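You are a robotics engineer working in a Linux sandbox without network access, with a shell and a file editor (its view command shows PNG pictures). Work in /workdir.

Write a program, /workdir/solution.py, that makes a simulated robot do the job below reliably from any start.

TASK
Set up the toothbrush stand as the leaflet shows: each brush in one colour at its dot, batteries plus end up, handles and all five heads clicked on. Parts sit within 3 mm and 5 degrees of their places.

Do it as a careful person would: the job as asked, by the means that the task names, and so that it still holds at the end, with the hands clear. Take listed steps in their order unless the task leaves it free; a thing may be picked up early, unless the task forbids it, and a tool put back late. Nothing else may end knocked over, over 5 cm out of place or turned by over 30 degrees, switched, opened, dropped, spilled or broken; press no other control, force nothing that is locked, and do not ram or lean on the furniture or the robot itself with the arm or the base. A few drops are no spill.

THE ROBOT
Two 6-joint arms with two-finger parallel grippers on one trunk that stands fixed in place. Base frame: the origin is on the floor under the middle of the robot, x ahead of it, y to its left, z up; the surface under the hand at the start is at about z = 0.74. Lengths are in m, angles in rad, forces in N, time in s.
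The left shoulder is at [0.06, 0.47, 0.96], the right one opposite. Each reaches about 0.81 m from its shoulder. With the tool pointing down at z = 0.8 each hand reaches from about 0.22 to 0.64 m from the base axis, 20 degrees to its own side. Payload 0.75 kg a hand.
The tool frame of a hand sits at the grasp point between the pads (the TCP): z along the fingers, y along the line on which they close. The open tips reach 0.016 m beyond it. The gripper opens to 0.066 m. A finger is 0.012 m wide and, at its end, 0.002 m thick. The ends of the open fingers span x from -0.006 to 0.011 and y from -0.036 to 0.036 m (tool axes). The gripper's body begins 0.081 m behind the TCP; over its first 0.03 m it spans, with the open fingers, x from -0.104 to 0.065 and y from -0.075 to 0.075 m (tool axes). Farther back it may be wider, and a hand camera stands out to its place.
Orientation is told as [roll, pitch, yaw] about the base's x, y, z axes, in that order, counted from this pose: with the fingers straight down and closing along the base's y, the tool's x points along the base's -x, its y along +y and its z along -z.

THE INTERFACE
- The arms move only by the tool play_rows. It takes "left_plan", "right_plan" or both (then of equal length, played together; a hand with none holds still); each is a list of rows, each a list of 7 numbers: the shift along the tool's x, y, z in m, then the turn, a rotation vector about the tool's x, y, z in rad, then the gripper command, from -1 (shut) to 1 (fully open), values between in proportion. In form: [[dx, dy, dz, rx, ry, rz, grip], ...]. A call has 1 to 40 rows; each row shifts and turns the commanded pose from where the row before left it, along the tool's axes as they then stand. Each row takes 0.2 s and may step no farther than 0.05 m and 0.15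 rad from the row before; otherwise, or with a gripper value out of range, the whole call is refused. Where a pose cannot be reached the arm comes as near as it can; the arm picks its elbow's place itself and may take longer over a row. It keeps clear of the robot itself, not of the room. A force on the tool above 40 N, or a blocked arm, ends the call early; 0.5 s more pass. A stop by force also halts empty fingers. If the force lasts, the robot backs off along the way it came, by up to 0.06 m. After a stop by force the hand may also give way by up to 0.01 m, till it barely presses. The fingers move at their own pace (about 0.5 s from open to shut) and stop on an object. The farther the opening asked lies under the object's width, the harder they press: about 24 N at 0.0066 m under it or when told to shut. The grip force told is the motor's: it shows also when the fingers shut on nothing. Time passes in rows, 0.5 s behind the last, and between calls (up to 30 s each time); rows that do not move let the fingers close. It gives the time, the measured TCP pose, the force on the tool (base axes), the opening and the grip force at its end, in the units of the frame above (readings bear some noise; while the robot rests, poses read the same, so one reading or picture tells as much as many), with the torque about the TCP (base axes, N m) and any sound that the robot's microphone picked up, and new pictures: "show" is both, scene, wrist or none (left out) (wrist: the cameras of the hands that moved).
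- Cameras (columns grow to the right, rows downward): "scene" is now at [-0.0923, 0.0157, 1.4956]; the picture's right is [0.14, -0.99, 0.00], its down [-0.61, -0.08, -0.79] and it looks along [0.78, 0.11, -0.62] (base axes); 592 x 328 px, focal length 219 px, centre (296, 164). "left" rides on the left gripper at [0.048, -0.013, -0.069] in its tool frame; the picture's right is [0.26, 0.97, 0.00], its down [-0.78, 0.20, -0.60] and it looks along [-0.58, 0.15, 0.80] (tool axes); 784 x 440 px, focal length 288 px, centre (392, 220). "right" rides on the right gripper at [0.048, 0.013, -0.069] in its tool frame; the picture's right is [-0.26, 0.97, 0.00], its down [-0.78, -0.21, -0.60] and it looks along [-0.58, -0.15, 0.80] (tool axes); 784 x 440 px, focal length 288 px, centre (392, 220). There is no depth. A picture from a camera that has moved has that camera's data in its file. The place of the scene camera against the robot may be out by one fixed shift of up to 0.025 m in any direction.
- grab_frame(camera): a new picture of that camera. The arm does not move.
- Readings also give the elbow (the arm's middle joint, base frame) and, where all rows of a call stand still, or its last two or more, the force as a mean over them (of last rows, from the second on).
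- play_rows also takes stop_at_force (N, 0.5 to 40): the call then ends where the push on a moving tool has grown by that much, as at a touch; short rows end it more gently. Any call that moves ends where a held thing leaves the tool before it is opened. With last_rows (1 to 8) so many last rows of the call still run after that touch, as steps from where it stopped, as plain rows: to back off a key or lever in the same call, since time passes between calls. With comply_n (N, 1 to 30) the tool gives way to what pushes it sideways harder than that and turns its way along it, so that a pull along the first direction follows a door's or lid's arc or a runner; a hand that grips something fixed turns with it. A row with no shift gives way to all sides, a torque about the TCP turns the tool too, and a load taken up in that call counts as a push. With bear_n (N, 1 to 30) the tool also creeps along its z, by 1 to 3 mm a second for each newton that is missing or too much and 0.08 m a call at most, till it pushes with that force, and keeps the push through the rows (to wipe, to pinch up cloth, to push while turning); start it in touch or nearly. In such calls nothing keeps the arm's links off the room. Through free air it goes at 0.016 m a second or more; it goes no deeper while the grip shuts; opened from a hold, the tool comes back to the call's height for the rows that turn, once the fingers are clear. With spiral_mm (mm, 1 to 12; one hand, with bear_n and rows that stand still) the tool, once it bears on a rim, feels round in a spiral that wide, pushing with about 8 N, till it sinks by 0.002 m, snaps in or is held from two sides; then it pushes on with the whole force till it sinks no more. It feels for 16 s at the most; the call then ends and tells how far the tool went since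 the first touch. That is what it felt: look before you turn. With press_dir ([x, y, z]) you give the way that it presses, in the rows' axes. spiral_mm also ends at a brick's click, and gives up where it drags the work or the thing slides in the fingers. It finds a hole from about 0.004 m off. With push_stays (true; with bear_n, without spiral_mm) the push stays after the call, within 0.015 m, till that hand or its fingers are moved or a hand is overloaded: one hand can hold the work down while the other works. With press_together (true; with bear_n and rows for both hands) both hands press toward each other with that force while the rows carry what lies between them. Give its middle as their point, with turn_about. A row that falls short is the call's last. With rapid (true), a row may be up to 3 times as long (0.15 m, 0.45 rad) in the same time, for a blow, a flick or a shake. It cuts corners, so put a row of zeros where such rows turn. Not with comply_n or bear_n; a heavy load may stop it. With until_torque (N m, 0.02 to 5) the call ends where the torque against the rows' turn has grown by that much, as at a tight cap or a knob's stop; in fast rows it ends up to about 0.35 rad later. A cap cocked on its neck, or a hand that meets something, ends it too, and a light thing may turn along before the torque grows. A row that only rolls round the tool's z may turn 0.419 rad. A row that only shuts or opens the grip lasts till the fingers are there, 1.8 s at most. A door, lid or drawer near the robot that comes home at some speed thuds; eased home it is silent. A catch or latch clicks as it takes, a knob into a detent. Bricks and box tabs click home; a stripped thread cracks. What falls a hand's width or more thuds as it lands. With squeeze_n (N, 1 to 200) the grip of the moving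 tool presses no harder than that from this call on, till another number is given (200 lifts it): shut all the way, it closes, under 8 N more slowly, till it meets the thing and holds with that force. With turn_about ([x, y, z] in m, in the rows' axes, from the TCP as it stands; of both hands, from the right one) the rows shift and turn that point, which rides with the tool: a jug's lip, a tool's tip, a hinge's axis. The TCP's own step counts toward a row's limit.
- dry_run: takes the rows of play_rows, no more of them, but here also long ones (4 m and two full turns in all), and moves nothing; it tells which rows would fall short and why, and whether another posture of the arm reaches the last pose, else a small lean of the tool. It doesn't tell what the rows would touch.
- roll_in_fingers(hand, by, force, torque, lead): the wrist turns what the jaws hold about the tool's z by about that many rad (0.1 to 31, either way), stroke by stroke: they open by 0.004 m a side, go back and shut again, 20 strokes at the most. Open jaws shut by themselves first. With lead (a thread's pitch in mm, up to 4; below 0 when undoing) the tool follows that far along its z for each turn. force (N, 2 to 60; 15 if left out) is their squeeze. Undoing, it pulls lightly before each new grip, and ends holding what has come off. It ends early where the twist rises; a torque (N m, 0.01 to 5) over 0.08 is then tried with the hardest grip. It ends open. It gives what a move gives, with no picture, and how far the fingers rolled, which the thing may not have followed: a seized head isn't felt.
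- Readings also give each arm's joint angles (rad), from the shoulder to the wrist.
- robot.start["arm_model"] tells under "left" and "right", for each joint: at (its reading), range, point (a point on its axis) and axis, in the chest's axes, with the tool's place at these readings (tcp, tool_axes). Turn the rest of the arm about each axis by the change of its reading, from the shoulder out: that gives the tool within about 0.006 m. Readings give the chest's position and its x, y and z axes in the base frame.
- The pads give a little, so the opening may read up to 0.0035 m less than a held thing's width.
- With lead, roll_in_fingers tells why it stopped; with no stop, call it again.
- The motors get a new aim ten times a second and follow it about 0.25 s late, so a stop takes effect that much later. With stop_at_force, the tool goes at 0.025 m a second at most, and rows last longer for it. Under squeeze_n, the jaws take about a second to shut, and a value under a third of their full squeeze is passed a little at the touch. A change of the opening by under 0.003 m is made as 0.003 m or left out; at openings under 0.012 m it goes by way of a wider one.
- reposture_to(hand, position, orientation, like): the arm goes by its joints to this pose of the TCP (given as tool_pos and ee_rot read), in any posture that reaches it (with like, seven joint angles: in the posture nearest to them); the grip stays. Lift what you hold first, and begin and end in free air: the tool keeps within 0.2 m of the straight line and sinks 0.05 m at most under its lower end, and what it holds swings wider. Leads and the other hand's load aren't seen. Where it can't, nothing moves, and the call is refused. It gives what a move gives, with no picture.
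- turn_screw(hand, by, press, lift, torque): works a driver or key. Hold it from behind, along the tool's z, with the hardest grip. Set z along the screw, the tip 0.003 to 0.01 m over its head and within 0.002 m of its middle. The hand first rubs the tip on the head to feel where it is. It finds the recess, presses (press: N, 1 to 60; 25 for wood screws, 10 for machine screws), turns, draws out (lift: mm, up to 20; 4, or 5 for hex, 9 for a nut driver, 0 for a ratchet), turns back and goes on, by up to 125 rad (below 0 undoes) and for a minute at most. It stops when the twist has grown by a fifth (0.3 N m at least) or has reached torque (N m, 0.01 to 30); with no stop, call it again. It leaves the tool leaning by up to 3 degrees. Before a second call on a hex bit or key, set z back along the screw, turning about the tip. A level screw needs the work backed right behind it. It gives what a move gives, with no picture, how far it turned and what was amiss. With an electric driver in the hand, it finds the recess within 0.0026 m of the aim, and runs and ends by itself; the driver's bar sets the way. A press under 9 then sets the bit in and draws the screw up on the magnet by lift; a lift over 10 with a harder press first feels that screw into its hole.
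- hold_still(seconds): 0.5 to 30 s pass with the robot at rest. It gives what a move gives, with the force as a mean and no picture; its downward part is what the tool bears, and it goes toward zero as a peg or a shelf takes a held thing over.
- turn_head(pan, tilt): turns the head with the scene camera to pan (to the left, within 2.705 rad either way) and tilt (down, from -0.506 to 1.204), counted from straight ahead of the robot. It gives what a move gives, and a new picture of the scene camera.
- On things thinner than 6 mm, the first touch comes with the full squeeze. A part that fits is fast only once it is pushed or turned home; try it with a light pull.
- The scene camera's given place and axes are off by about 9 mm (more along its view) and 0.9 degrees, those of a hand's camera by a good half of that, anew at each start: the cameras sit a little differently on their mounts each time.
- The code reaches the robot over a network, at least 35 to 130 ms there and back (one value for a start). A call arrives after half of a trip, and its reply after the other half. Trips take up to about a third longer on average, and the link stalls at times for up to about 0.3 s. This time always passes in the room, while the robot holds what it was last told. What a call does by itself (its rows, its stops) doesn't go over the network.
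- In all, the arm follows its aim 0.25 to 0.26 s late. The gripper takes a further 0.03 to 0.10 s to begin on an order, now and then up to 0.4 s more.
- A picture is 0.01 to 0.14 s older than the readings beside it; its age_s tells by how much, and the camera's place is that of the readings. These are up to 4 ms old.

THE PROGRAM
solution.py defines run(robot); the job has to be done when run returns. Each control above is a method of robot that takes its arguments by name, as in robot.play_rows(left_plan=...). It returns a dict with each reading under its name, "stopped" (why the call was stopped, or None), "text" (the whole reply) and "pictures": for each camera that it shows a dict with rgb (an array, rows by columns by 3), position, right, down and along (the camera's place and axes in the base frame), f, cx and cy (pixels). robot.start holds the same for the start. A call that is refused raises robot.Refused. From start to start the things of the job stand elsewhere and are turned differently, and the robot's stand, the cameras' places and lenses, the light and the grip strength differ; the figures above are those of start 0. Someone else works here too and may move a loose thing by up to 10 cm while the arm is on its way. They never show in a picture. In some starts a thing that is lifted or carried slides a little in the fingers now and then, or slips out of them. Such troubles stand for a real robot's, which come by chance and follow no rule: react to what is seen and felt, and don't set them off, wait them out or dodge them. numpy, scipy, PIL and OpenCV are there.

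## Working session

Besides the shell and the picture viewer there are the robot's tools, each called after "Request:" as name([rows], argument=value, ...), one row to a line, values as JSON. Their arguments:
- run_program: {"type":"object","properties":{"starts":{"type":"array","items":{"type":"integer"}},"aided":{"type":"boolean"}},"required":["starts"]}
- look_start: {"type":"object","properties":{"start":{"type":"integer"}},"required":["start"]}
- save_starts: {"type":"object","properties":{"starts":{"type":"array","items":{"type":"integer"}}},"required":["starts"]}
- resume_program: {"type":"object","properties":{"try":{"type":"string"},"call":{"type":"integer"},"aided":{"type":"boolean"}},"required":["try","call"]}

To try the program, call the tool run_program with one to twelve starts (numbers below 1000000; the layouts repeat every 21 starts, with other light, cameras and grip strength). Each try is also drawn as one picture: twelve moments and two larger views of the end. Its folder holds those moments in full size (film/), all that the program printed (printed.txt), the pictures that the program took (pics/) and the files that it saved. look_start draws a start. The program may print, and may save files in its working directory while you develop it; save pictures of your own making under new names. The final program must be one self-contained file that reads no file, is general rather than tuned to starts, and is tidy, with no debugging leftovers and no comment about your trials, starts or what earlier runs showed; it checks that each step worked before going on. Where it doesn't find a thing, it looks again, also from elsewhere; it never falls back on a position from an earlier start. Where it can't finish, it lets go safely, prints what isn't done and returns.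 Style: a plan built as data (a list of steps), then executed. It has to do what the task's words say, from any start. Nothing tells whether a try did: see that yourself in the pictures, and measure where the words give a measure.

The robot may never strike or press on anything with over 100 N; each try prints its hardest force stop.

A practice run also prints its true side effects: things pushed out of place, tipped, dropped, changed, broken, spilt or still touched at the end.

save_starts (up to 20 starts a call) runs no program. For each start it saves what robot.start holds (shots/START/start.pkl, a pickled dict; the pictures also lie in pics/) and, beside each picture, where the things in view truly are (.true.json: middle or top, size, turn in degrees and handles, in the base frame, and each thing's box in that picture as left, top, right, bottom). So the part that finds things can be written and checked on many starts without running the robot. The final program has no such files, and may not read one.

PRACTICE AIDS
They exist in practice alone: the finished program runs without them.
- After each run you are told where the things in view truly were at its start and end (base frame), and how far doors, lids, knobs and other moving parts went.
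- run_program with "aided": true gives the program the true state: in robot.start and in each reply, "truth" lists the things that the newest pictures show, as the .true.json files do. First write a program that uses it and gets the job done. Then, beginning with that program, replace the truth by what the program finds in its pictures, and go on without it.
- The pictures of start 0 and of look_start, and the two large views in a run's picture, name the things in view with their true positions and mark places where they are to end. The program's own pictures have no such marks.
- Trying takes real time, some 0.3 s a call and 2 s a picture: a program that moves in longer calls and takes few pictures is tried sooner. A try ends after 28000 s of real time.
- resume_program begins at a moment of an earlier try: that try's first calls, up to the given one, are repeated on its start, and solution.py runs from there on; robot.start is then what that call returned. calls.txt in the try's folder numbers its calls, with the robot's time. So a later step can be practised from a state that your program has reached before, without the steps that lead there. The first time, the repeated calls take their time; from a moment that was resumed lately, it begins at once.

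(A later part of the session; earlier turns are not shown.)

Request:
run_program(starts=[142,143,144,145,146,147,148,149,150,151,152,153])

```text
start 142: the program ran to its end; ended at 2452 s after 1373 calls; force stops 0; side effects: none; picture: runs/035_start142/film.png
truly, at the start (base frame, m): toothbrush stand middle [0.505, -0.038, 0.759], turned 180.0 degrees; blue battery case middle [0.637, 0.065, 0.762], turned -81.0 degrees; battery middle [0.384, 0.053, 0.765], turned 12.0 degrees; blue marker ring middle [0.508, -0.321, 0.764], turned 97.0 degrees; pink battery case middle [0.552, 0.497, 0.762], turned -110.0 degrees; battery middle [0.733, 0.31, 0.765], turned 115.0 degrees; pink marker ring middle [0.494, -0.21, 0.764], turned 97.0 degrees; green battery case middle [0.434, 0.157, 0.762], turned -105.0 degrees; battery middle [0.43, 0.508, 0.765], turned 161.0 degrees; green marker ring middle [0.501, -0.265, 0.764], turned 97.0 degrees; dust hood middle [0.709, -0.253, 0.782], turned -140.0 degrees; rinsing cup middle [0.657, -0.133, 0.781], turned -172.0 degrees; toothpaste tube middle [0.6, -0.416, 0.801], turned 93.0 degrees; blue brush handle middle [0.524, 0.301, 0.8], turned -98.0 degrees; pink brush handle middle [0.541, 0.412, 0.8], turned -98.0 degrees; green brush handle middle [0.532, 0.356, 0.8], turned -98.0 degrees
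truly, at the end (base frame, m): toothbrush stand middle [0.396, -0.041, 0.759], turned -156.0 degrees; pink battery case middle [0.438, -0.022, 0.772], turned 148.0 degrees; green battery case middle [0.388, -0.045, 0.772], turned 180.0 degrees; green marker ring middle [0.387, -0.044, 0.872], turned 66.0 degrees; dust hood middle [0.33, -0.069, 0.804], turned 24.0 degrees; rinsing cup middle [0.262, -0.099, 0.801], turned -95.0 degrees; toothpaste tube middle [0.541, 0.022, 0.817], turned -156.0 degrees; blue brush handle middle [0.488, -0.001, 0.84], turned -157.0 degrees; pink brush handle middle [0.438, -0.022, 0.84], turned -155.0 degrees; green brush handle middle [0.388, -0.045, 0.84], turned -156.0 degrees; brush head middle [0.487, 0.001, 0.912], turned -156.0 degrees; brush head middle [0.387, -0.043, 0.912], turned -156.0 degrees; brush head middle [0.437, -0.021, 0.912], turned -156.0 degrees; handle board middle [0.472, 0.365, 0.749], turned -98.0 degrees

start 143: the program ran to its end; ended at 2412 s after 1287 calls; force stops 0; side effects: none; picture: runs/035_start143/film.png
truly, at the start (base frame, m): toothbrush stand middle [0.476, 0.063, 0.759], turned 15.0 degrees; blue battery case middle [0.663, 0.44, 0.762], turned 19.0 degrees; battery middle [0.638, 0.327, 0.765], turned -121.0 degrees; pink battery case middle [0.638, 0.212, 0.762], turned -162.0 degrees; battery middle [0.6, 0.289, 0.765], turned 99.0 degrees; pink marker ring middle [0.514, -0.115, 0.764], turned 82.0 degrees; green battery case middle [0.367, 0.314, 0.762], turned -7.0 degrees; battery middle [0.322, 0.322, 0.765], turned -138.0 degrees; green marker ring middle [0.507, -0.17, 0.764], turned 82.0 degrees; dust hood middle [0.723, -0.123, 0.782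], turned -29.0 degrees; rinsing cup middle [0.523, -0.351, 0.781], turned 145.0 degrees; toothpaste tube middle [0.352, -0.079, 0.801], turned 64.0 degrees; blue brush handle middle [0.561, 0.397, 0.8], turned -94.0 degrees; pink brush handle middle [0.569, 0.509, 0.8], turned -94.0 degrees; green brush handle middle [0.565, 0.453, 0.8], turned -94.0 degrees; brush head middle [0.566, -0.138, 0.788], turned -98.0 degrees
truly, at the end (base frame, m): toothbrush stand middle [0.397, 0.046, 0.759], turned 16.0 degrees; blue battery case middle [0.302, 0.019, 0.772], turned 41.0 degrees; pink battery case middle [0.354, 0.034, 0.772], turned -148.0 degrees; green battery case middle [0.407, 0.049, 0.772], turned 18.0 degrees; dust hood middle [0.466, 0.066, 0.804], turned 16.0 degrees; rinsing cup middle [0.537, 0.087, 0.801], turned -135.0 degrees; toothpaste tube middle [0.246, 0.003, 0.817], turned 17.0 degrees; blue brush handle middle [0.302, 0.019, 0.84], turned 16.0 degrees; pink brush handle middle [0.354, 0.034, 0.84], turned 16.0 degrees; green brush handle middle [0.407, 0.049, 0.84], turned 15.0 degrees; brush head middle [0.407, 0.048, 0.912], turned 15.0 degrees; brush head middle [0.355, 0.033, 0.912], turned 16.0 degrees; brush head middle [0.302, 0.017, 0.912], turned 16.0 degrees; handle board middle [0.507, 0.458, 0.749], turned -94.0 degrees

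start 144: the program ran to its end; ended at 2243 s after 1180 calls; force stops 0; side effects: none; picture: runs/035_start144/film.png
truly, at the start (base frame, m): toothbrush stand middle [0.456, 0.002, 0.759], turned 38.0 degrees; blue battery case middle [0.505, 0.439, 0.762], turned 20.0 degrees; battery middle [0.664, 0.114, 0.765], turned 105.0 degrees; blue marker ring middle [0.388, -0.369, 0.764], turned 95.0 degrees; battery middle [0.644, 0.398, 0.765], turned -78.0 degrees; pink marker ring middle [0.378, -0.258, 0.764], turned 95.0 degrees; green battery case middle [0.624, 0.192, 0.762], turned 157.0 degrees; battery middle [0.7, 0.268, 0.765], turned 127.0 degrees; green marker ring middle [0.383, -0.314, 0.764], turned 95.0 degrees; dust hood middle [0.515, -0.401, 0.782], turned 164.0 degrees; rinsing cup middle [0.64, -0.474, 0.781], turned -97.0 degrees; toothpaste tube middle [0.604, -0.333, 0.801], turned 117.0 degrees; blue brush handle middle [0.547, 0.254, 0.8], turned -70.0 degrees; pink brush handle middle [0.509, 0.359, 0.8], turned -70.0 degrees; green brush handle middle [0.528, 0.306, 0.8], turned -70.0 degrees; brush head middle [0.43, -0.229, 0.788], turned -85.0 degrees
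truly, at the end (base frame, m): toothbrush stand middle [0.39, -0.069, 0.759], turned 42.0 degrees; blue battery case middle [0.315, -0.135, 0.772], turned 67.0 degrees; pink battery case middle [0.356, -0.099, 0.772], turned 16.0 degrees; green battery case middle [0.398, -0.062, 0.772], turned 97.0 degrees; dust hood middle [0.444, -0.022, 0.804], turned 42.0 degrees; rinsing cup middle [0.499, 0.027, 0.801], turned -42.0 degrees; toothpaste tube middle [0.272, -0.173, 0.817], turned 42.0 degrees; blue brush handle middle [0.315, -0.135, 0.84], turned 41.0 degrees; pink brush handle middle [0.356, -0.099, 0.84], turned 42.0 degrees; green brush handle middle [0.398, -0.062, 0.84], turned 41.0 degrees; brush head middle [0.316, -0.136, 0.912], turned 42.0 degrees; brush head middle [0.399, -0.064, 0.912], turned 42.0 degrees; brush head middle [0.357, -0.1, 0.912], turned 42.0 degrees; peg board middle [0.407, -0.314, 0.752], turned -84.0 degrees; handle board middle [0.472, 0.286, 0.749], turned -70.0 degrees

start 145: the program ran to its end; ended at 2389 s after 1338 calls; force stops 0; side effects: none; picture: runs/035_start145/film.png
truly, at the start (base frame, m): toothbrush stand middle [0.483, 0.109, 0.759], turned -89.0 degrees; blue battery case middle [0.57, 0.561, 0.762], turned 130.0 degrees; battery middle [0.381, 0.229, 0.765], turned 78.0 degrees; pink battery case middle [0.634, 0.267, 0.762], turned -18.0 degrees; battery middle [0.639, 0.133, 0.765], turned -30.0 degrees; pink marker ring middle [0.585, -0.15, 0.764], turned 74.0 degrees; green battery case middle [0.418, 0.379, 0.762], turned 0.0 degrees; green marker ring middle [0.57, -0.203, 0.764], turned 74.0 degrees; dust hood middle [0.433, -0.421, 0.782], turned -157.0 degrees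; rinsing cup middle [0.327, -0.339, 0.781], turned 0.0 degrees; toothpaste tube middle [0.325, 0.091, 0.801], turned -107.0 degrees; blue brush handle middle [0.594, 0.363, 0.8], turned -90.0 degrees; pink brush handle middle [0.593, 0.475, 0.8], turned -90.0 degrees; green brush handle middle [0.594, 0.419, 0.8], turned -90.0 degrees; brush head middle [0.644, -0.142, 0.788], turned -106.0 degrees; brush head middle [0.633, -0.18, 0.788], turned -106.0 degrees
truly, at the end (base frame, m): toothbrush stand middle [0.405, -0.008, 0.759], turned -104.0 degrees; blue battery case middle [0.43, 0.088, 0.772], turned 27.0 degrees; blue marker ring middle [0.429, 0.089, 0.872], turned 173.0 degrees; pink battery case middle [0.416, 0.036, 0.772], turned -121.0 degrees; pink marker ring middle [0.416, 0.035, 0.872], turned 99.0 degrees; green battery case middle [0.403, -0.018, 0.772], turned -108.0 degrees; battery middle [0.898, 0.648, 0.747], turned -150.0 degrees; green marker ring middle [0.568, -0.205, 0.764], turned 73.0 degrees; dust hood middle [0.388, -0.078, 0.804], turned 76.0 degrees; rinsing cup middle [0.368, -0.15, 0.801], turned -103.0 degrees; toothpaste tube middle [0.444, 0.144, 0.817], turned -103.0 degrees; blue brush handle middle [0.43, 0.088, 0.84], turned -104.0 degrees; pink brush handle middle [0.416, 0.036, 0.84], turned -104.0 degrees; green brush handle middle [0.593, 0.419, 0.8], turned -90.0 degrees; brush head middle [0.415, 0.036, 0.912], turned -104.0 degrees; brush head middle [0.428, 0.089, 0.912], turned -104.0 degrees
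Not done: battery at the green socket: it was not found
Not done: handle at the green socket: what comes before it is not in place
Not done: ring at the green socket: what comes before it is not in place
Not done: head at the green socket: what comes before it is not in place

start 146: the program ran to its end; ended at 2069 s after 1119 calls; force stops 0; side effects: none; picture: runs/035_start146/film.png
truly, at the start (base frame, m): toothbrush stand middle [0.496, 0.187, 0.759], turned -92.0 degrees; blue battery case middle [0.59, 0.655, 0.762], turned 86.0 degrees; battery middle [0.746, 0.434, 0.765], turned 68.0 degrees; blue marker ring middle [0.477, -0.225, 0.764], turned 87.0 degrees; pink battery case middle [0.665, 0.204, 0.762], turned -174.0 degrees; battery middle [0.576, 0.331, 0.765], turned -116.0 degrees; pink marker ring middle [0.483, -0.113, 0.764], turned 87.0 degrees; green battery case middle [0.409, 0.553, 0.762], turned 56.0 degrees; battery middle [0.397, 0.407, 0.765], turned -104.0 degrees; green marker ring middle [0.48, -0.169, 0.764], turned 87.0 degrees; dust hood middle [0.722, -0.123, 0.782], turned -103.0 degrees; rinsing cup middle [0.663, 0.009, 0.781], turned 80.0 degrees; toothpaste tube middle [0.335, 0.232, 0.801], turned -9.0 degrees; blue brush handle middle [0.604, 0.47, 0.8], turned -85.0 degrees; pink brush handle middle [0.594, 0.582, 0.8], turned -85.0 degrees; green brush handle middle [0.599, 0.526, 0.8], turned -85.0 degrees
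truly, at the end (base frame, m): toothbrush stand middle [0.394, 0.004, 0.759], turned -103.0 degrees; blue battery case middle [0.417, 0.102, 0.772], turned -16.0 degrees; blue marker ring middle [0.417, 0.102, 0.872], turned 155.0 degrees; pink battery case middle [0.404, 0.049, 0.772], turned 83.0 degrees; pink marker ring middle [0.404, 0.049, 0.872], turned 100.0 degrees; green battery case middle [0.392, -0.005, 0.772], turned -45.0 degrees; dust hood middle [0.377, -0.065, 0.804], turned 77.0 degrees; rinsing cup middle [0.361, -0.138, 0.801], turned 99.0 degrees; toothpaste tube middle [0.429, 0.157, 0.817], turned -103.0 degrees; blue brush handle middle [0.417, 0.102, 0.84], turned -104.0 degrees; pink brush handle middle [0.404, 0.049, 0.84], turned -103.0 degrees; green brush handle middle [0.392, -0.005, 0.84], turned -102.0 degrees; brush head middle [0.391, -0.005, 0.912], turned -103.0 degrees; brush head middle [0.403, 0.049, 0.912], turned -103.0 degrees; brush head middle [0.415, 0.102, 0.912], turned -103.0 degrees; handle board middle [0.54, 0.52, 0.749], turned -85.0 degrees

start 147: the program ran to its end; ended at 2296 s after 1265 calls; force stops 0; side effects: none; picture: runs/035_start147/film.png
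truly, at the start (base frame, m): toothbrush stand middle [0.578, -0.061, 0.759], turned -89.0 degrees; blue battery case middle [0.443, 0.003, 0.762], turned -178.0 degrees; battery middle [0.528, 0.441, 0.765], turned 96.0 degrees; blue marker ring middle [0.397, -0.451, 0.764], turned 83.0 degrees; pink battery case middle [0.42, 0.117, 0.762], turned 39.0 degrees; battery middle [0.379, 0.188, 0.765], turned -35.0 degrees; pink marker ring middle [0.411, -0.34, 0.764], turned 83.0 degrees; green battery case middle [0.42, 0.18, 0.762], turned 6.0 degrees; battery middle [0.377, 0.35, 0.765], turned -138.0 degrees; green marker ring middle [0.404, -0.396, 0.764], turned 83.0 degrees; dust hood middle [0.684, -0.254, 0.782], turned 73.0 degrees; rinsing cup middle [0.428, -0.13, 0.781], turned -119.0 degrees; toothpaste tube middle [0.653, -0.434, 0.801], turned -97.0 degrees; blue brush handle middle [0.664, 0.204, 0.8], turned -85.0 degrees; pink brush handle middle [0.654, 0.315, 0.8], turned -85.0 degrees; green brush handle middle [0.659, 0.26, 0.8], turned -85.0 degrees
truly, at the end (base frame, m): toothbrush stand middle [0.483, -0.087, 0.759], turned -118.0 degrees; pink battery case middle [0.504, -0.047, 0.772], turned -70.0 degrees; pink marker ring middle [0.504, -0.047, 0.872], turned 151.0 degrees; green battery case middle [0.478, -0.095, 0.772], turned 83.0 degrees; green marker ring middle [0.478, -0.095, 0.872], turned 85.0 degrees; dust hood middle [0.449, -0.149, 0.804], turned -118.0 degrees; rinsing cup middle [0.415, -0.216, 0.801], turned 113.0 degrees; toothpaste tube middle [0.557, 0.052, 0.817], turned -119.0 degrees; blue brush handle middle [0.53, 0.002, 0.84], turned -118.0 degrees; pink brush handle middle [0.504, -0.047, 0.84],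 turned -117.0 degrees; green brush handle middle [0.478, -0.095, 0.84], turned -117.0 degrees; brush head middle [0.477, -0.094, 0.912], turned -118.0 degrees; brush head middle [0.503, -0.046, 0.912], turned -117.0 degrees; brush head middle [0.529, 0.003, 0.912], turned -119.0 degrees; peg board middle [0.431, -0.397, 0.752], turned -97.0 degrees

start 148: the program ran to its end; ended at 2249 s after 1200 calls; force stops 0; side effects: none; picture: runs/035_start148/film.png
truly, at the start (base frame, m): toothbrush stand middle [0.464, 0.069, 0.759], turned 166.0 degrees; blue battery case middle [0.378, 0.311, 0.762], turned 100.0 degrees; battery middle [0.344, 0.419, 0.765], turned -32.0 degrees; blue marker ring middle [0.437, -0.401, 0.764], turned 121.0 degrees; pink battery case middle [0.395, 0.212, 0.762], turned -133.0 degrees; battery middle [0.422, -0.114, 0.765], turned -168.0 degrees; pink marker ring middle [0.38, -0.305, 0.764], turned 121.0 degrees; green battery case middle [0.669, 0.277, 0.762], turned -78.0 degrees; battery middle [0.588, -0.071, 0.765], turned 125.0 degrees; green marker ring middle [0.409, -0.353, 0.764], turned 121.0 degrees; dust hood middle [0.62, -0.23, 0.782], turned 12.0 degrees; rinsing cup middle [0.685, -0.437, 0.781], turned -88.0 degrees; toothpaste tube middle [0.542, -0.182, 0.801], turned -158.0 degrees; blue brush handle middle [0.591, 0.205, 0.8], turned -90.0 degrees; pink brush handle middle [0.592, 0.317, 0.8], turned -90.0 degrees; green brush handle middle [0.592, 0.261, 0.8], turned -90.0 degrees
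truly, at the end (base frame, m): toothbrush stand middle [0.39, 0.014, 0.759], turned -159.0 degrees; blue battery case middle [0.484, 0.051, 0.772], turned -58.0 degrees; pink battery case middle [0.433, 0.031, 0.772], turned 76.0 degrees; green battery case middle [0.382, 0.011, 0.772], turned 148.0 degrees; green marker ring middle [0.382, 0.011, 0.872], turned 68.0 degrees; dust hood middle [0.324, -0.011, 0.804], turned 21.0 degrees; rinsing cup middle [0.254, -0.038, 0.801], turned 113.0 degrees; toothpaste tube middle [0.538, 0.071, 0.817], turned -159.0 degrees; blue brush handle middle [0.484, 0.051, 0.84], turned -158.0 degrees; pink brush handle middle [0.433, 0.031, 0.84], turned -160.0 degrees; green brush handle middle [0.382, 0.011, 0.84], turned -158.0 degrees; brush head middle [0.381, 0.012, 0.912], turned -158.0 degrees; brush head middle [0.432, 0.032, 0.912], turned -158.0 degrees; brush head middle [0.483, 0.052, 0.912], turned -159.0 degrees; peg board middle [0.429, -0.337, 0.752], turned -60.0 degrees; handle board middle [0.527, 0.266, 0.749], turned -89.0 degrees

start 149: the program ran to its end; ended at 2283 s after 1256 calls; force stops 0; side effects: none; picture: runs/035_start149/film.png
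truly, at the start (base frame, m): toothbrush stand middle [0.533, 0.236, 0.759], turned -91.0 degrees; blue battery case middle [0.7, 0.397, 0.762], turned 162.0 degrees; battery middle [0.487, 0.656, 0.765], turned 27.0 degrees; blue marker ring middle [0.392, -0.198, 0.764], turned 93.0 degrees; pink battery case middle [0.416, 0.373, 0.762], turned 43.0 degrees; battery middle [0.666, 0.231, 0.765], turned -161.0 degrees; pink marker ring middle [0.386, -0.086, 0.764], turned 93.0 degrees; green battery case middle [0.644, 0.514, 0.762], turned 78.0 degrees; battery middle [0.66, 0.186, 0.765], turned -25.0 degrees; green marker ring middle [0.389, -0.142, 0.764], turned 93.0 degrees; dust hood middle [0.569, -0.011, 0.782], turned -142.0 degrees; rinsing cup middle [0.325, 0.228, 0.781], turned -55.0 degrees; toothpaste tube middle [0.47, 0.001, 0.801], turned 95.0 degrees; blue brush handle middle [0.557, 0.473, 0.8], turned -89.0 degrees; pink brush handle middle [0.556, 0.585, 0.8], turned -89.0 degrees; green brush handle middle [0.557, 0.529, 0.8], turned -89.0 degrees
truly, at the end (base frame, m): toothbrush stand middle [0.345, 0.034, 0.759], turned -141.0 degrees; dust hood middle [0.29, -0.011, 0.804], turned -141.0 degrees; rinsing cup middle [0.231, -0.057, 0.801], turned -123.0 degrees; toothpaste tube middle [0.467, 0.132, 0.817], turned -141.0 degrees; blue brush handle middle [0.423, 0.096, 0.84], turned -141.0 degrees; pink brush handle middle [0.38, 0.063, 0.84], turned -142.0 degrees; green brush handle middle [0.338, 0.028, 0.84], turned -140.0 degrees; brush head middle [0.422, 0.098, 0.912], turned -141.0 degrees; brush head middle [0.337, 0.029, 0.912], turned -141.0 degrees; brush head middle [0.379, 0.064, 0.912], turned -140.0 degrees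; handle board middle [0.499, 0.528, 0.749], turned -89.0 degrees

start 150: the program ran to its end; ended at 2586 s after 1408 calls; force stops 0; side effects: none; picture: runs/035_start150/film.png
truly, at the start (base frame, m): toothbrush stand middle [0.466, -0.113, 0.759], turned -147.0 degrees; blue battery case middle [0.343, 0.251, 0.762], turned 175.0 degrees; battery middle [0.664, 0.139, 0.765], turned -43.0 degrees; blue marker ring middle [0.55, -0.527, 0.764], turned 122.0 degrees; pink battery case middle [0.472, 0.4, 0.753], turned -7.0 degrees; battery middle [0.755, 0.246, 0.765], turned -49.0 degrees; pink marker ring middle [0.491, -0.432, 0.764], turned 122.0 degrees; green battery case middle [0.57, 0.091, 0.762], turned -51.0 degrees; battery middle [0.684, -0.202, 0.765], turned 8.0 degrees; green marker ring middle [0.521, -0.48, 0.764], turned 122.0 degrees; dust hood middle [0.764, -0.425, 0.782], turned 106.0 degrees; rinsing cup middle [0.331, -0.434, 0.781], turned -58.0 degrees; toothpaste tube middle [0.606, -0.299, 0.801], turned -19.0 degrees; blue brush handle middle [0.5, 0.207, 0.8], turned -94.0 degrees; pink brush handle middle [0.508, 0.319, 0.8], turned -94.0 degrees; green brush handle middle [0.504, 0.263, 0.8], turned -94.0 degrees
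truly, at the end (base frame, m): toothbrush stand middle [0.363, -0.054, 0.759], turned -142.0 degrees; pink battery case middle [0.399, -0.026, 0.772], turned -36.0 degrees; pink marker ring middle [0.399, -0.027, 0.872], turned 140.0 degrees; green battery case middle [0.355, -0.06, 0.772], turned -125.0 degrees; green marker ring middle [0.355, -0.06, 0.872], turned 116.0 degrees; dust hood middle [0.306, -0.098, 0.804], turned -142.0 degrees; rinsing cup middle [0.248, -0.144, 0.801], turned 173.0 degrees; toothpaste tube middle [0.487, 0.042, 0.817], turned -142.0 degrees; blue brush handle middle [0.442, 0.007, 0.84], turned -143.0 degrees; pink brush handle middle [0.399, -0.026, 0.84], turned -141.0 degrees; green brush handle middle [0.355, -0.06, 0.84], turned -142.0 degrees; brush head middle [0.354, -0.059, 0.912], turned -142.0 degrees; brush head middle [0.398, -0.025, 0.912], turned -142.0 degrees; brush head middle [0.441, 0.008, 0.912], turned -142.0 degrees; peg board middle [0.544, -0.466, 0.752], turned -59.0 degrees; handle board middle [0.447, 0.267, 0.749], turned -94.0 degrees

start 151: the program ran to its end; ended at 2765 s after 1446 calls; force stops 1, the hardest at 45 N; side effects: none; picture: runs/035_start151/film.png
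truly, at the start (base frame, m): toothbrush stand middle [0.499, 0.173, 0.759], turned -174.0 degrees; blue battery case middle [0.537, 0.369, 0.762], turned 90.0 degrees; battery middle [0.654, 0.368, 0.765], turned -26.0 degrees; blue marker ring middle [0.371, -0.137, 0.764], turned 111.0 degrees; pink battery case middle [0.575, 0.319, 0.762], turned 17.0 degrees; battery middle [0.467, 0.323, 0.765], turned -81.0 degrees; pink marker ring middle [0.331, -0.033, 0.764], turned 111.0 degrees; green battery case middle [0.383, 0.423, 0.762], turned 15.0 degrees; battery middle [0.721, 0.309, 0.765], turned 79.0 degrees; green marker ring middle [0.351, -0.085, 0.764], turned 111.0 degrees; dust hood middle [0.484, -0.238, 0.782], turned -1.0 degrees; rinsing cup middle [0.611, -0.013, 0.781], turned 97.0 degrees; toothpaste tube middle [0.51, -0.103, 0.801], turned 36.0 degrees; blue brush handle middle [0.494, 0.541, 0.8], turned -55.0 degrees; pink brush handle middle [0.429, 0.632, 0.8], turned -55.0 degrees; green brush handle middle [0.462, 0.586, 0.8], turned -55.0 degrees
truly, at the end (base frame, m): toothbrush stand middle [0.383, 0.114, 0.759], turned -173.0 degrees; dust hood middle [0.312, 0.105, 0.804], turned -172.0 degrees; rinsing cup middle [0.238, 0.095, 0.801], turned -165.0 degrees; toothpaste tube middle [0.54, 0.133, 0.817], turned -173.0 degrees; blue brush handle middle [0.483, 0.126, 0.84], turned -171.0 degrees; pink brush handle middle [0.428, 0.119, 0.84], turned -173.0 degrees; green brush handle middle [0.373, 0.112, 0.84], turned -172.0 degrees; brush head middle [0.482, 0.127, 0.913], turned -173.0 degrees; brush head middle [0.427, 0.121, 0.912], turned -173.0 degrees; brush head middle [0.373, 0.113, 0.912], turned -179.0 degrees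; handle board middle [0.414, 0.553, 0.749], turned -55.0 degrees

start 152: the program ran to its end; ended at 2546 s after 1326 calls; force stops 0; side effects: none; picture: runs/035_start152/film.png
truly, at the start (base frame, m): toothbrush stand middle [0.561, -0.01, 0.759], turned -176.0 degrees; blue battery case middle [0.679, 0.233, 0.762], turned 114.0 degrees; battery middle [0.548, 0.556, 0.765], turned -41.0 degrees; blue marker ring middle [0.473, -0.372, 0.764], turned 86.0 degrees; pink battery case middle [0.453, 0.504, 0.762], turned -10.0 degrees; battery middle [0.558, 0.128, 0.765], turned -16.0 degrees; pink marker ring middle [0.482, -0.26, 0.764], turned 86.0 degrees; green battery case middle [0.431, 0.145, 0.762], turned 42.0 degrees; battery middle [0.541, 0.197, 0.765], turned -165.0 degrees; green marker ring middle [0.478, -0.316, 0.764], turned 86.0 degrees; dust hood middle [0.651, -0.247, 0.782], turned -120.0 degrees; rinsing cup middle [0.507, -0.161, 0.781], turned -94.0 degrees; toothpaste tube middle [0.421, -0.134, 0.801], turned 151.0 degrees; blue brush handle middle [0.5, 0.286, 0.8], turned -75.0 degrees; pink brush handle middle [0.471, 0.394, 0.8], turned -75.0 degrees; green brush handle middle [0.485, 0.34, 0.8], turned -75.0 degrees
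truly, at the end (base frame, m): toothbrush stand middle [0.388, -0.043, 0.759], turned -155.0 degrees; pink battery case middle [0.429, -0.024, 0.772], turned -154.0 degrees; pink marker ring middle [0.429, -0.024, 0.872], turned 95.0 degrees; green battery case middle [0.38, -0.047, 0.772], turned -117.0 degrees; green marker ring middle [0.38, -0.047, 0.872], turned 35.0 degrees; dust hood middle [0.323, -0.073, 0.804], turned 25.0 degrees; rinsing cup middle [0.255, -0.104, 0.801], turned 112.0 degrees; toothpaste tube middle [0.532, 0.022, 0.817], turned -158.0 degrees; blue brush handle middle [0.48, -0.002, 0.84], turned -156.0 degrees; pink brush handle middle [0.429, -0.024, 0.84], turned -154.0 degrees; green brush handle middle [0.38, -0.047, 0.84], turned -156.0 degrees; brush head middle [0.379, -0.046, 0.912], turned -155.0 degrees; brush head middle [0.429, -0.023, 0.912], turned -155.0 degrees; brush head middle [0.479, 0.0, 0.912], turned -155.0 degrees; handle board middle [0.43, 0.325, 0.749], turned -75.0 degrees; peg board middle [0.499, -0.319, 0.752], turned -96.0 degrees

start 153: the program ran to its end; ended at 2333 s after 1264 calls; force stops 0; side effects: none; picture: runs/035_start153/film.png
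truly, at the start (base frame, m): toothbrush stand middle [0.509, -0.055, 0.759], turned 168.0 degrees; blue battery case middle [0.426, 0.277, 0.762], turned 30.0 degrees; blue marker ring middle [0.434, -0.336, 0.764], turned 101.0 degrees; pink battery case middle [0.433, 0.417, 0.762], turned 156.0 degrees; battery middle [0.601, 0.081, 0.765], turned 170.0 degrees; pink marker ring middle [0.413, -0.226, 0.764], turned 101.0 degrees; green battery case middle [0.502, 0.211, 0.762], turned -23.0 degrees; battery middle [0.519, 0.072, 0.765], turned 119.0 degrees; green marker ring middle [0.423, -0.281, 0.764], turned 101.0 degrees; dust hood middle [0.645, -0.371, 0.782], turned -5.0 degrees; rinsing cup middle [0.695, -0.234, 0.781], turned 174.0 degrees; toothpaste tube middle [0.622, -0.261, 0.801], turned -105.0 degrees; blue brush handle middle [0.63, 0.313, 0.8], turned -98.0 degrees; pink brush handle middle [0.645, 0.424, 0.8], turned -98.0 degrees; green brush handle middle [0.638, 0.368, 0.8], turned -98.0 degrees; brush head middle [0.462, -0.193, 0.788], turned -79.0 degrees
truly, at the end (base frame, m): toothbrush stand middle [0.391, -0.06, 0.759], turned 166.0 degrees; blue battery case middle [0.489, -0.083, 0.772], turned -116.0 degrees; pink battery case middle [0.435, -0.071, 0.772], turned -9.0 degrees; pink marker ring middle [0.435, -0.07, 0.872], turned 75.0 degrees; green battery case middle [0.382, -0.058, 0.772], turned 178.0 degrees; dust hood middle [0.321, -0.043, 0.804], turned -13.0 degrees; rinsing cup middle [0.249, -0.025, 0.801], turned -63.0 degrees; toothpaste tube middle [0.545, -0.097, 0.817], turned 164.0 degrees; blue brush handle middle [0.489, -0.083, 0.84], turned 165.0 degrees; pink brush handle middle [0.435, -0.071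, 0.84], turned 167.0 degrees; green brush handle middle [0.382, -0.058, 0.84], turned 166.0 degrees; brush head middle [0.382, -0.056, 0.912], turned 167.0 degrees; brush head middle [0.436, -0.069, 0.912], turned 167.0 degrees; brush head middle [0.489, -0.082, 0.912], turned 167.0 degrees; peg board middle [0.451, -0.277, 0.752], turned -80.0 degrees; handle board middle [0.577, 0.377, 0.749], turned -98.0 degrees
```

```bash
cd /workdir; cmp solution.py tools/clean_035.py && echo same; ls runs/035_start145 runs/035_start151; cat runs/035_start151/printed.txt; grep -n -i "stop" runs/035_start151/calls.txt | head; tail -3 runs/035_start151/calls.txt | cut -c1-300
```

```text
same
runs/035_start145:
calls.txt
film
film.png
pics
printed.txt
solution.py

runs/035_start151:
calls.txt
film
film.png
pics
printed.txt
solution.py
1444 2759.1 s play_rows
1445 2764.4 s play_rows
1446 2765.3 s reposture_to
```

View /workdir/runs/035_start145/film.png

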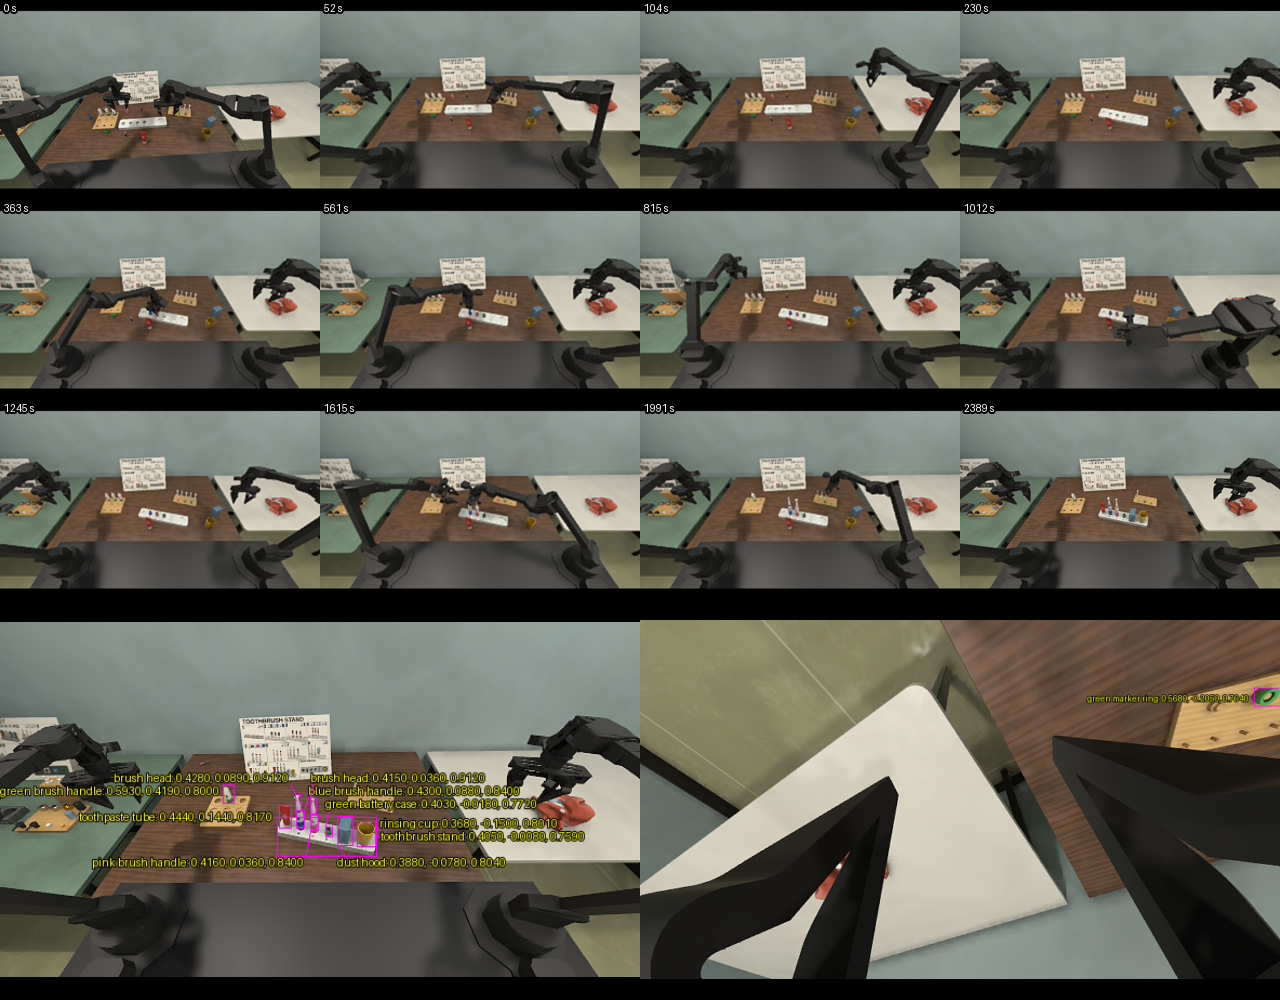

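```bash
cd /workdir; for s in $(seq 142 153); do d=runs/035_start$s; echo $s $(stat -c %y $d/solution.py | cut -c12-19) $(ls -tr $d/pics | head -1 | xargs -I{} stat -c %y $d/pics/{} | cut -c12-19) $(stat -c %y $d/film.png | cut -c12-19) $(ls $d/pics/*.png | wc -l); done; nproc; cat tools/sheet.py; head -5 runs/035_start151/calls.txt; ls runs/035_start151/pics | head -5; cat runs/035_start151/pics/$(ls runs/035_start151/pics | grep json | sed -n 20p)
```

```text
142 22:12:17 00:00:00 00:00:00 390
143 22:12:39 00:00:00 00:00:00 369
144 22:12:00 00:00:00 00:00:00 339
145 22:12:20 00:00:00 00:00:00 395
146 22:12:00 00:00:00 00:00:00 317
147 22:12:15 00:00:00 00:00:00 358
148 22:12:37 00:00:00 00:00:00 322
149 22:12:39 00:00:00 00:00:00 361
150 22:12:37 00:00:00 00:00:00 395
151 22:12:19 00:00:00 00:00:00 426
152 22:12:00 00:00:00 00:00:00 384
153 22:12:01 00:00:00 00:00:00 373
2
import sys,glob,os
from PIL import Image,ImageDraw
run,lo,hi=sys.argv[1],int(sys.argv[2]),int(sys.argv[3])
cam=sys.argv[4] if len(sys.argv)>4 else ''
step=int(sys.argv[5]) if len(sys.argv)>5 else 1
fs=[(int(os.path.basename(f).split('_')[0]),f) for f in glob.glob(f'/workdir/runs/{run}/pics/*.png')]
fs=sorted(x for x in fs if lo<=x[0]<=hi and (cam in('','all') or cam in x[1].split('/')[-1]))[::step][:30]
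W,H=392,220; C=4 if len(fs)<=20 else 5
if C==5: W,H=320,180
im=Image.new('RGB',(W*C,H*((len(fs)+C-1)//C)))
for i,(n,f) in enumerate(fs):
    p=Image.open(f).convert('RGB').resize((W,H),Image.LANCZOS); ImageDraw.Draw(p).text((3,3),os.path.basename(f),fill=(255,255,0))
    im.paste(p,(i%C*W,i//C*H))
im.save('/workdir/view/a.png'); print(len(fs))
1 1.8 s reposture_to
2 4.0 s reposture_to
3 5.2 s turn_head
4 8.5 s play_rows
5 9.6 s play_rows
000_left.json
000_left.png
000_right.json
000_right.png
000_scene.json
{"position": [0.3439, 0.0265, 1.0071], "right": [-0.4694, 0.8778, 0.0958], "down": [0.5156, 0.1843, 0.8367], "along": [0.7169, 0.4422, -0.5392], "f": 287.8, "cx": 392.0, "cy": 220.0, "age_s": 0.041}
```

View /workdir/runs/035_start151/film.png

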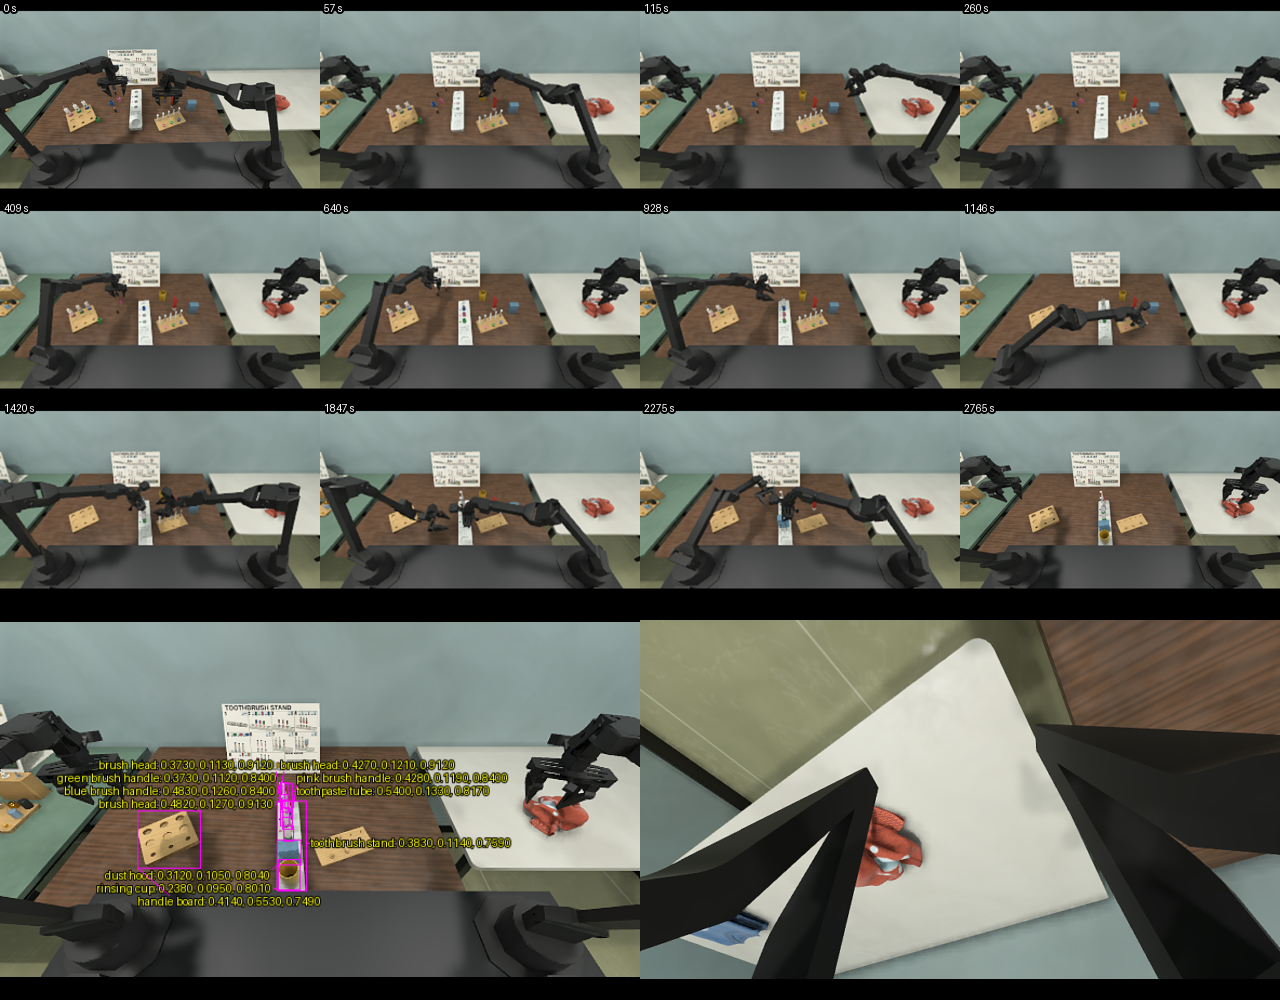

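```bash
cd /workdir; for r in 024 025 026 027 028 029 030 031 032 033 034 035; do n=$(ls -d runs/${r}_* 2>/dev/null | wc -l); [ $n -gt 0 ] && echo $r $n $(stat -c %y runs/${r}_*/solution.py | cut -c12-19 | sort | head -1) $(stat -c %y runs/${r}_*/printed.txt | cut -c12-19 | sort | sed -n '1p;$p') $(stat -c %y runs/${r}_*/calls.txt | cut -c12-19 | sort | sed -n '1p;$p') $(stat -c %y runs/${r}_*/ | cut -c12-19 | sort | sed -n '1p;$p'); done; ls runs/035_start145/pics/*.png | sed 's/.*\///' | sort -n | awk -F_ '$1>=60 && $1<=150' | tr '\n' ' '; python tools/sheet.py 035_start145 84 113 all
```

```text
024 1 07:05:34 07:08:26 07:08:26 00:00:00 00:00:00 07:08:33 07:08:33
025 1 07:09:13 07:12:12 07:12:12 00:00:00 00:00:00 07:12:19 07:12:19
026 6 07:16:13 07:40:14 08:13:23 00:00:00 00:00:00 07:40:33 08:14:21
027 1 08:47:27 08:51:42 08:51:42 00:00:00 00:00:00 08:51:50 08:51:50
028 8 09:01:23 09:21:38 10:10:53 00:00:00 00:00:00 09:21:58 10:11:45
029 12 11:27:26 12:12:11 14:17:54 00:00:00 00:00:00 12:12:45 14:19:39
030 8 14:43:15 14:44:15 15:47:40 00:00:00 00:00:00 14:44:20 15:48:31
031 12 16:02:07 16:46:24 17:05:12 00:00:00 00:00:00 16:47:00 17:05:57
032 12 17:11:44 17:20:10 18:06:45 00:00:00 00:00:00 17:20:20 18:07:31
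033 12 18:24:40 18:24:40 20:06:40 00:00:00 00:00:00 19:22:53 20:07:47
034 12 20:33:34 21:25:33 21:46:06 00:00:00 00:00:00 21:26:20 21:46:59
035 12 22:12:00 22:12:00 23:00:14 00:00:00 00:00:00 23:00:56 23:20:49
063_right.png 066_right.png 070_right.png 073_right.png 077_right.png 081_right.png 085_right.png 089_right.png 092_right.png 096_right.png 099_right.png 103_right.png 109_left.png 112_left.png 116_left.png 119_left.png 126_right.png 143_right.png 146_right.png 8
```

View /workdir/view/a.png

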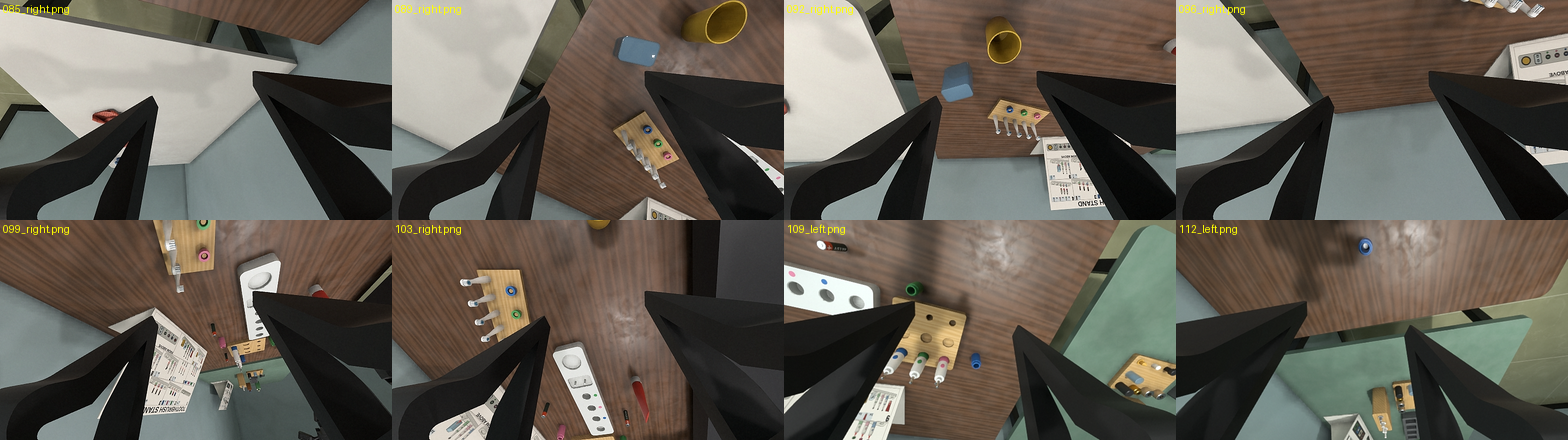

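```bash
cd /workdir; awk '$2>=640 && $2<=645' runs/035_start145/calls.txt | head -1; lo=$(awk '$2>=640{print $1; exit}' runs/035_start145/calls.txt); hi=$(awk '$2>=850{print $1; exit}' runs/035_start145/calls.txt); echo $lo $hi; python tools/sheet.py 035_start145 $lo $hi all; cp view/a.png view/b.png; lo=$(awk '$2>=1740{print $1; exit}' runs/035_start151/calls.txt); hi=$(awk '$2>=2000{print $1; exit}' runs/035_start151/calls.txt); echo $lo $hi; python tools/sheet.py 035_start151 $lo $hi right
```

```text
349 477
30
910 1065
26
```

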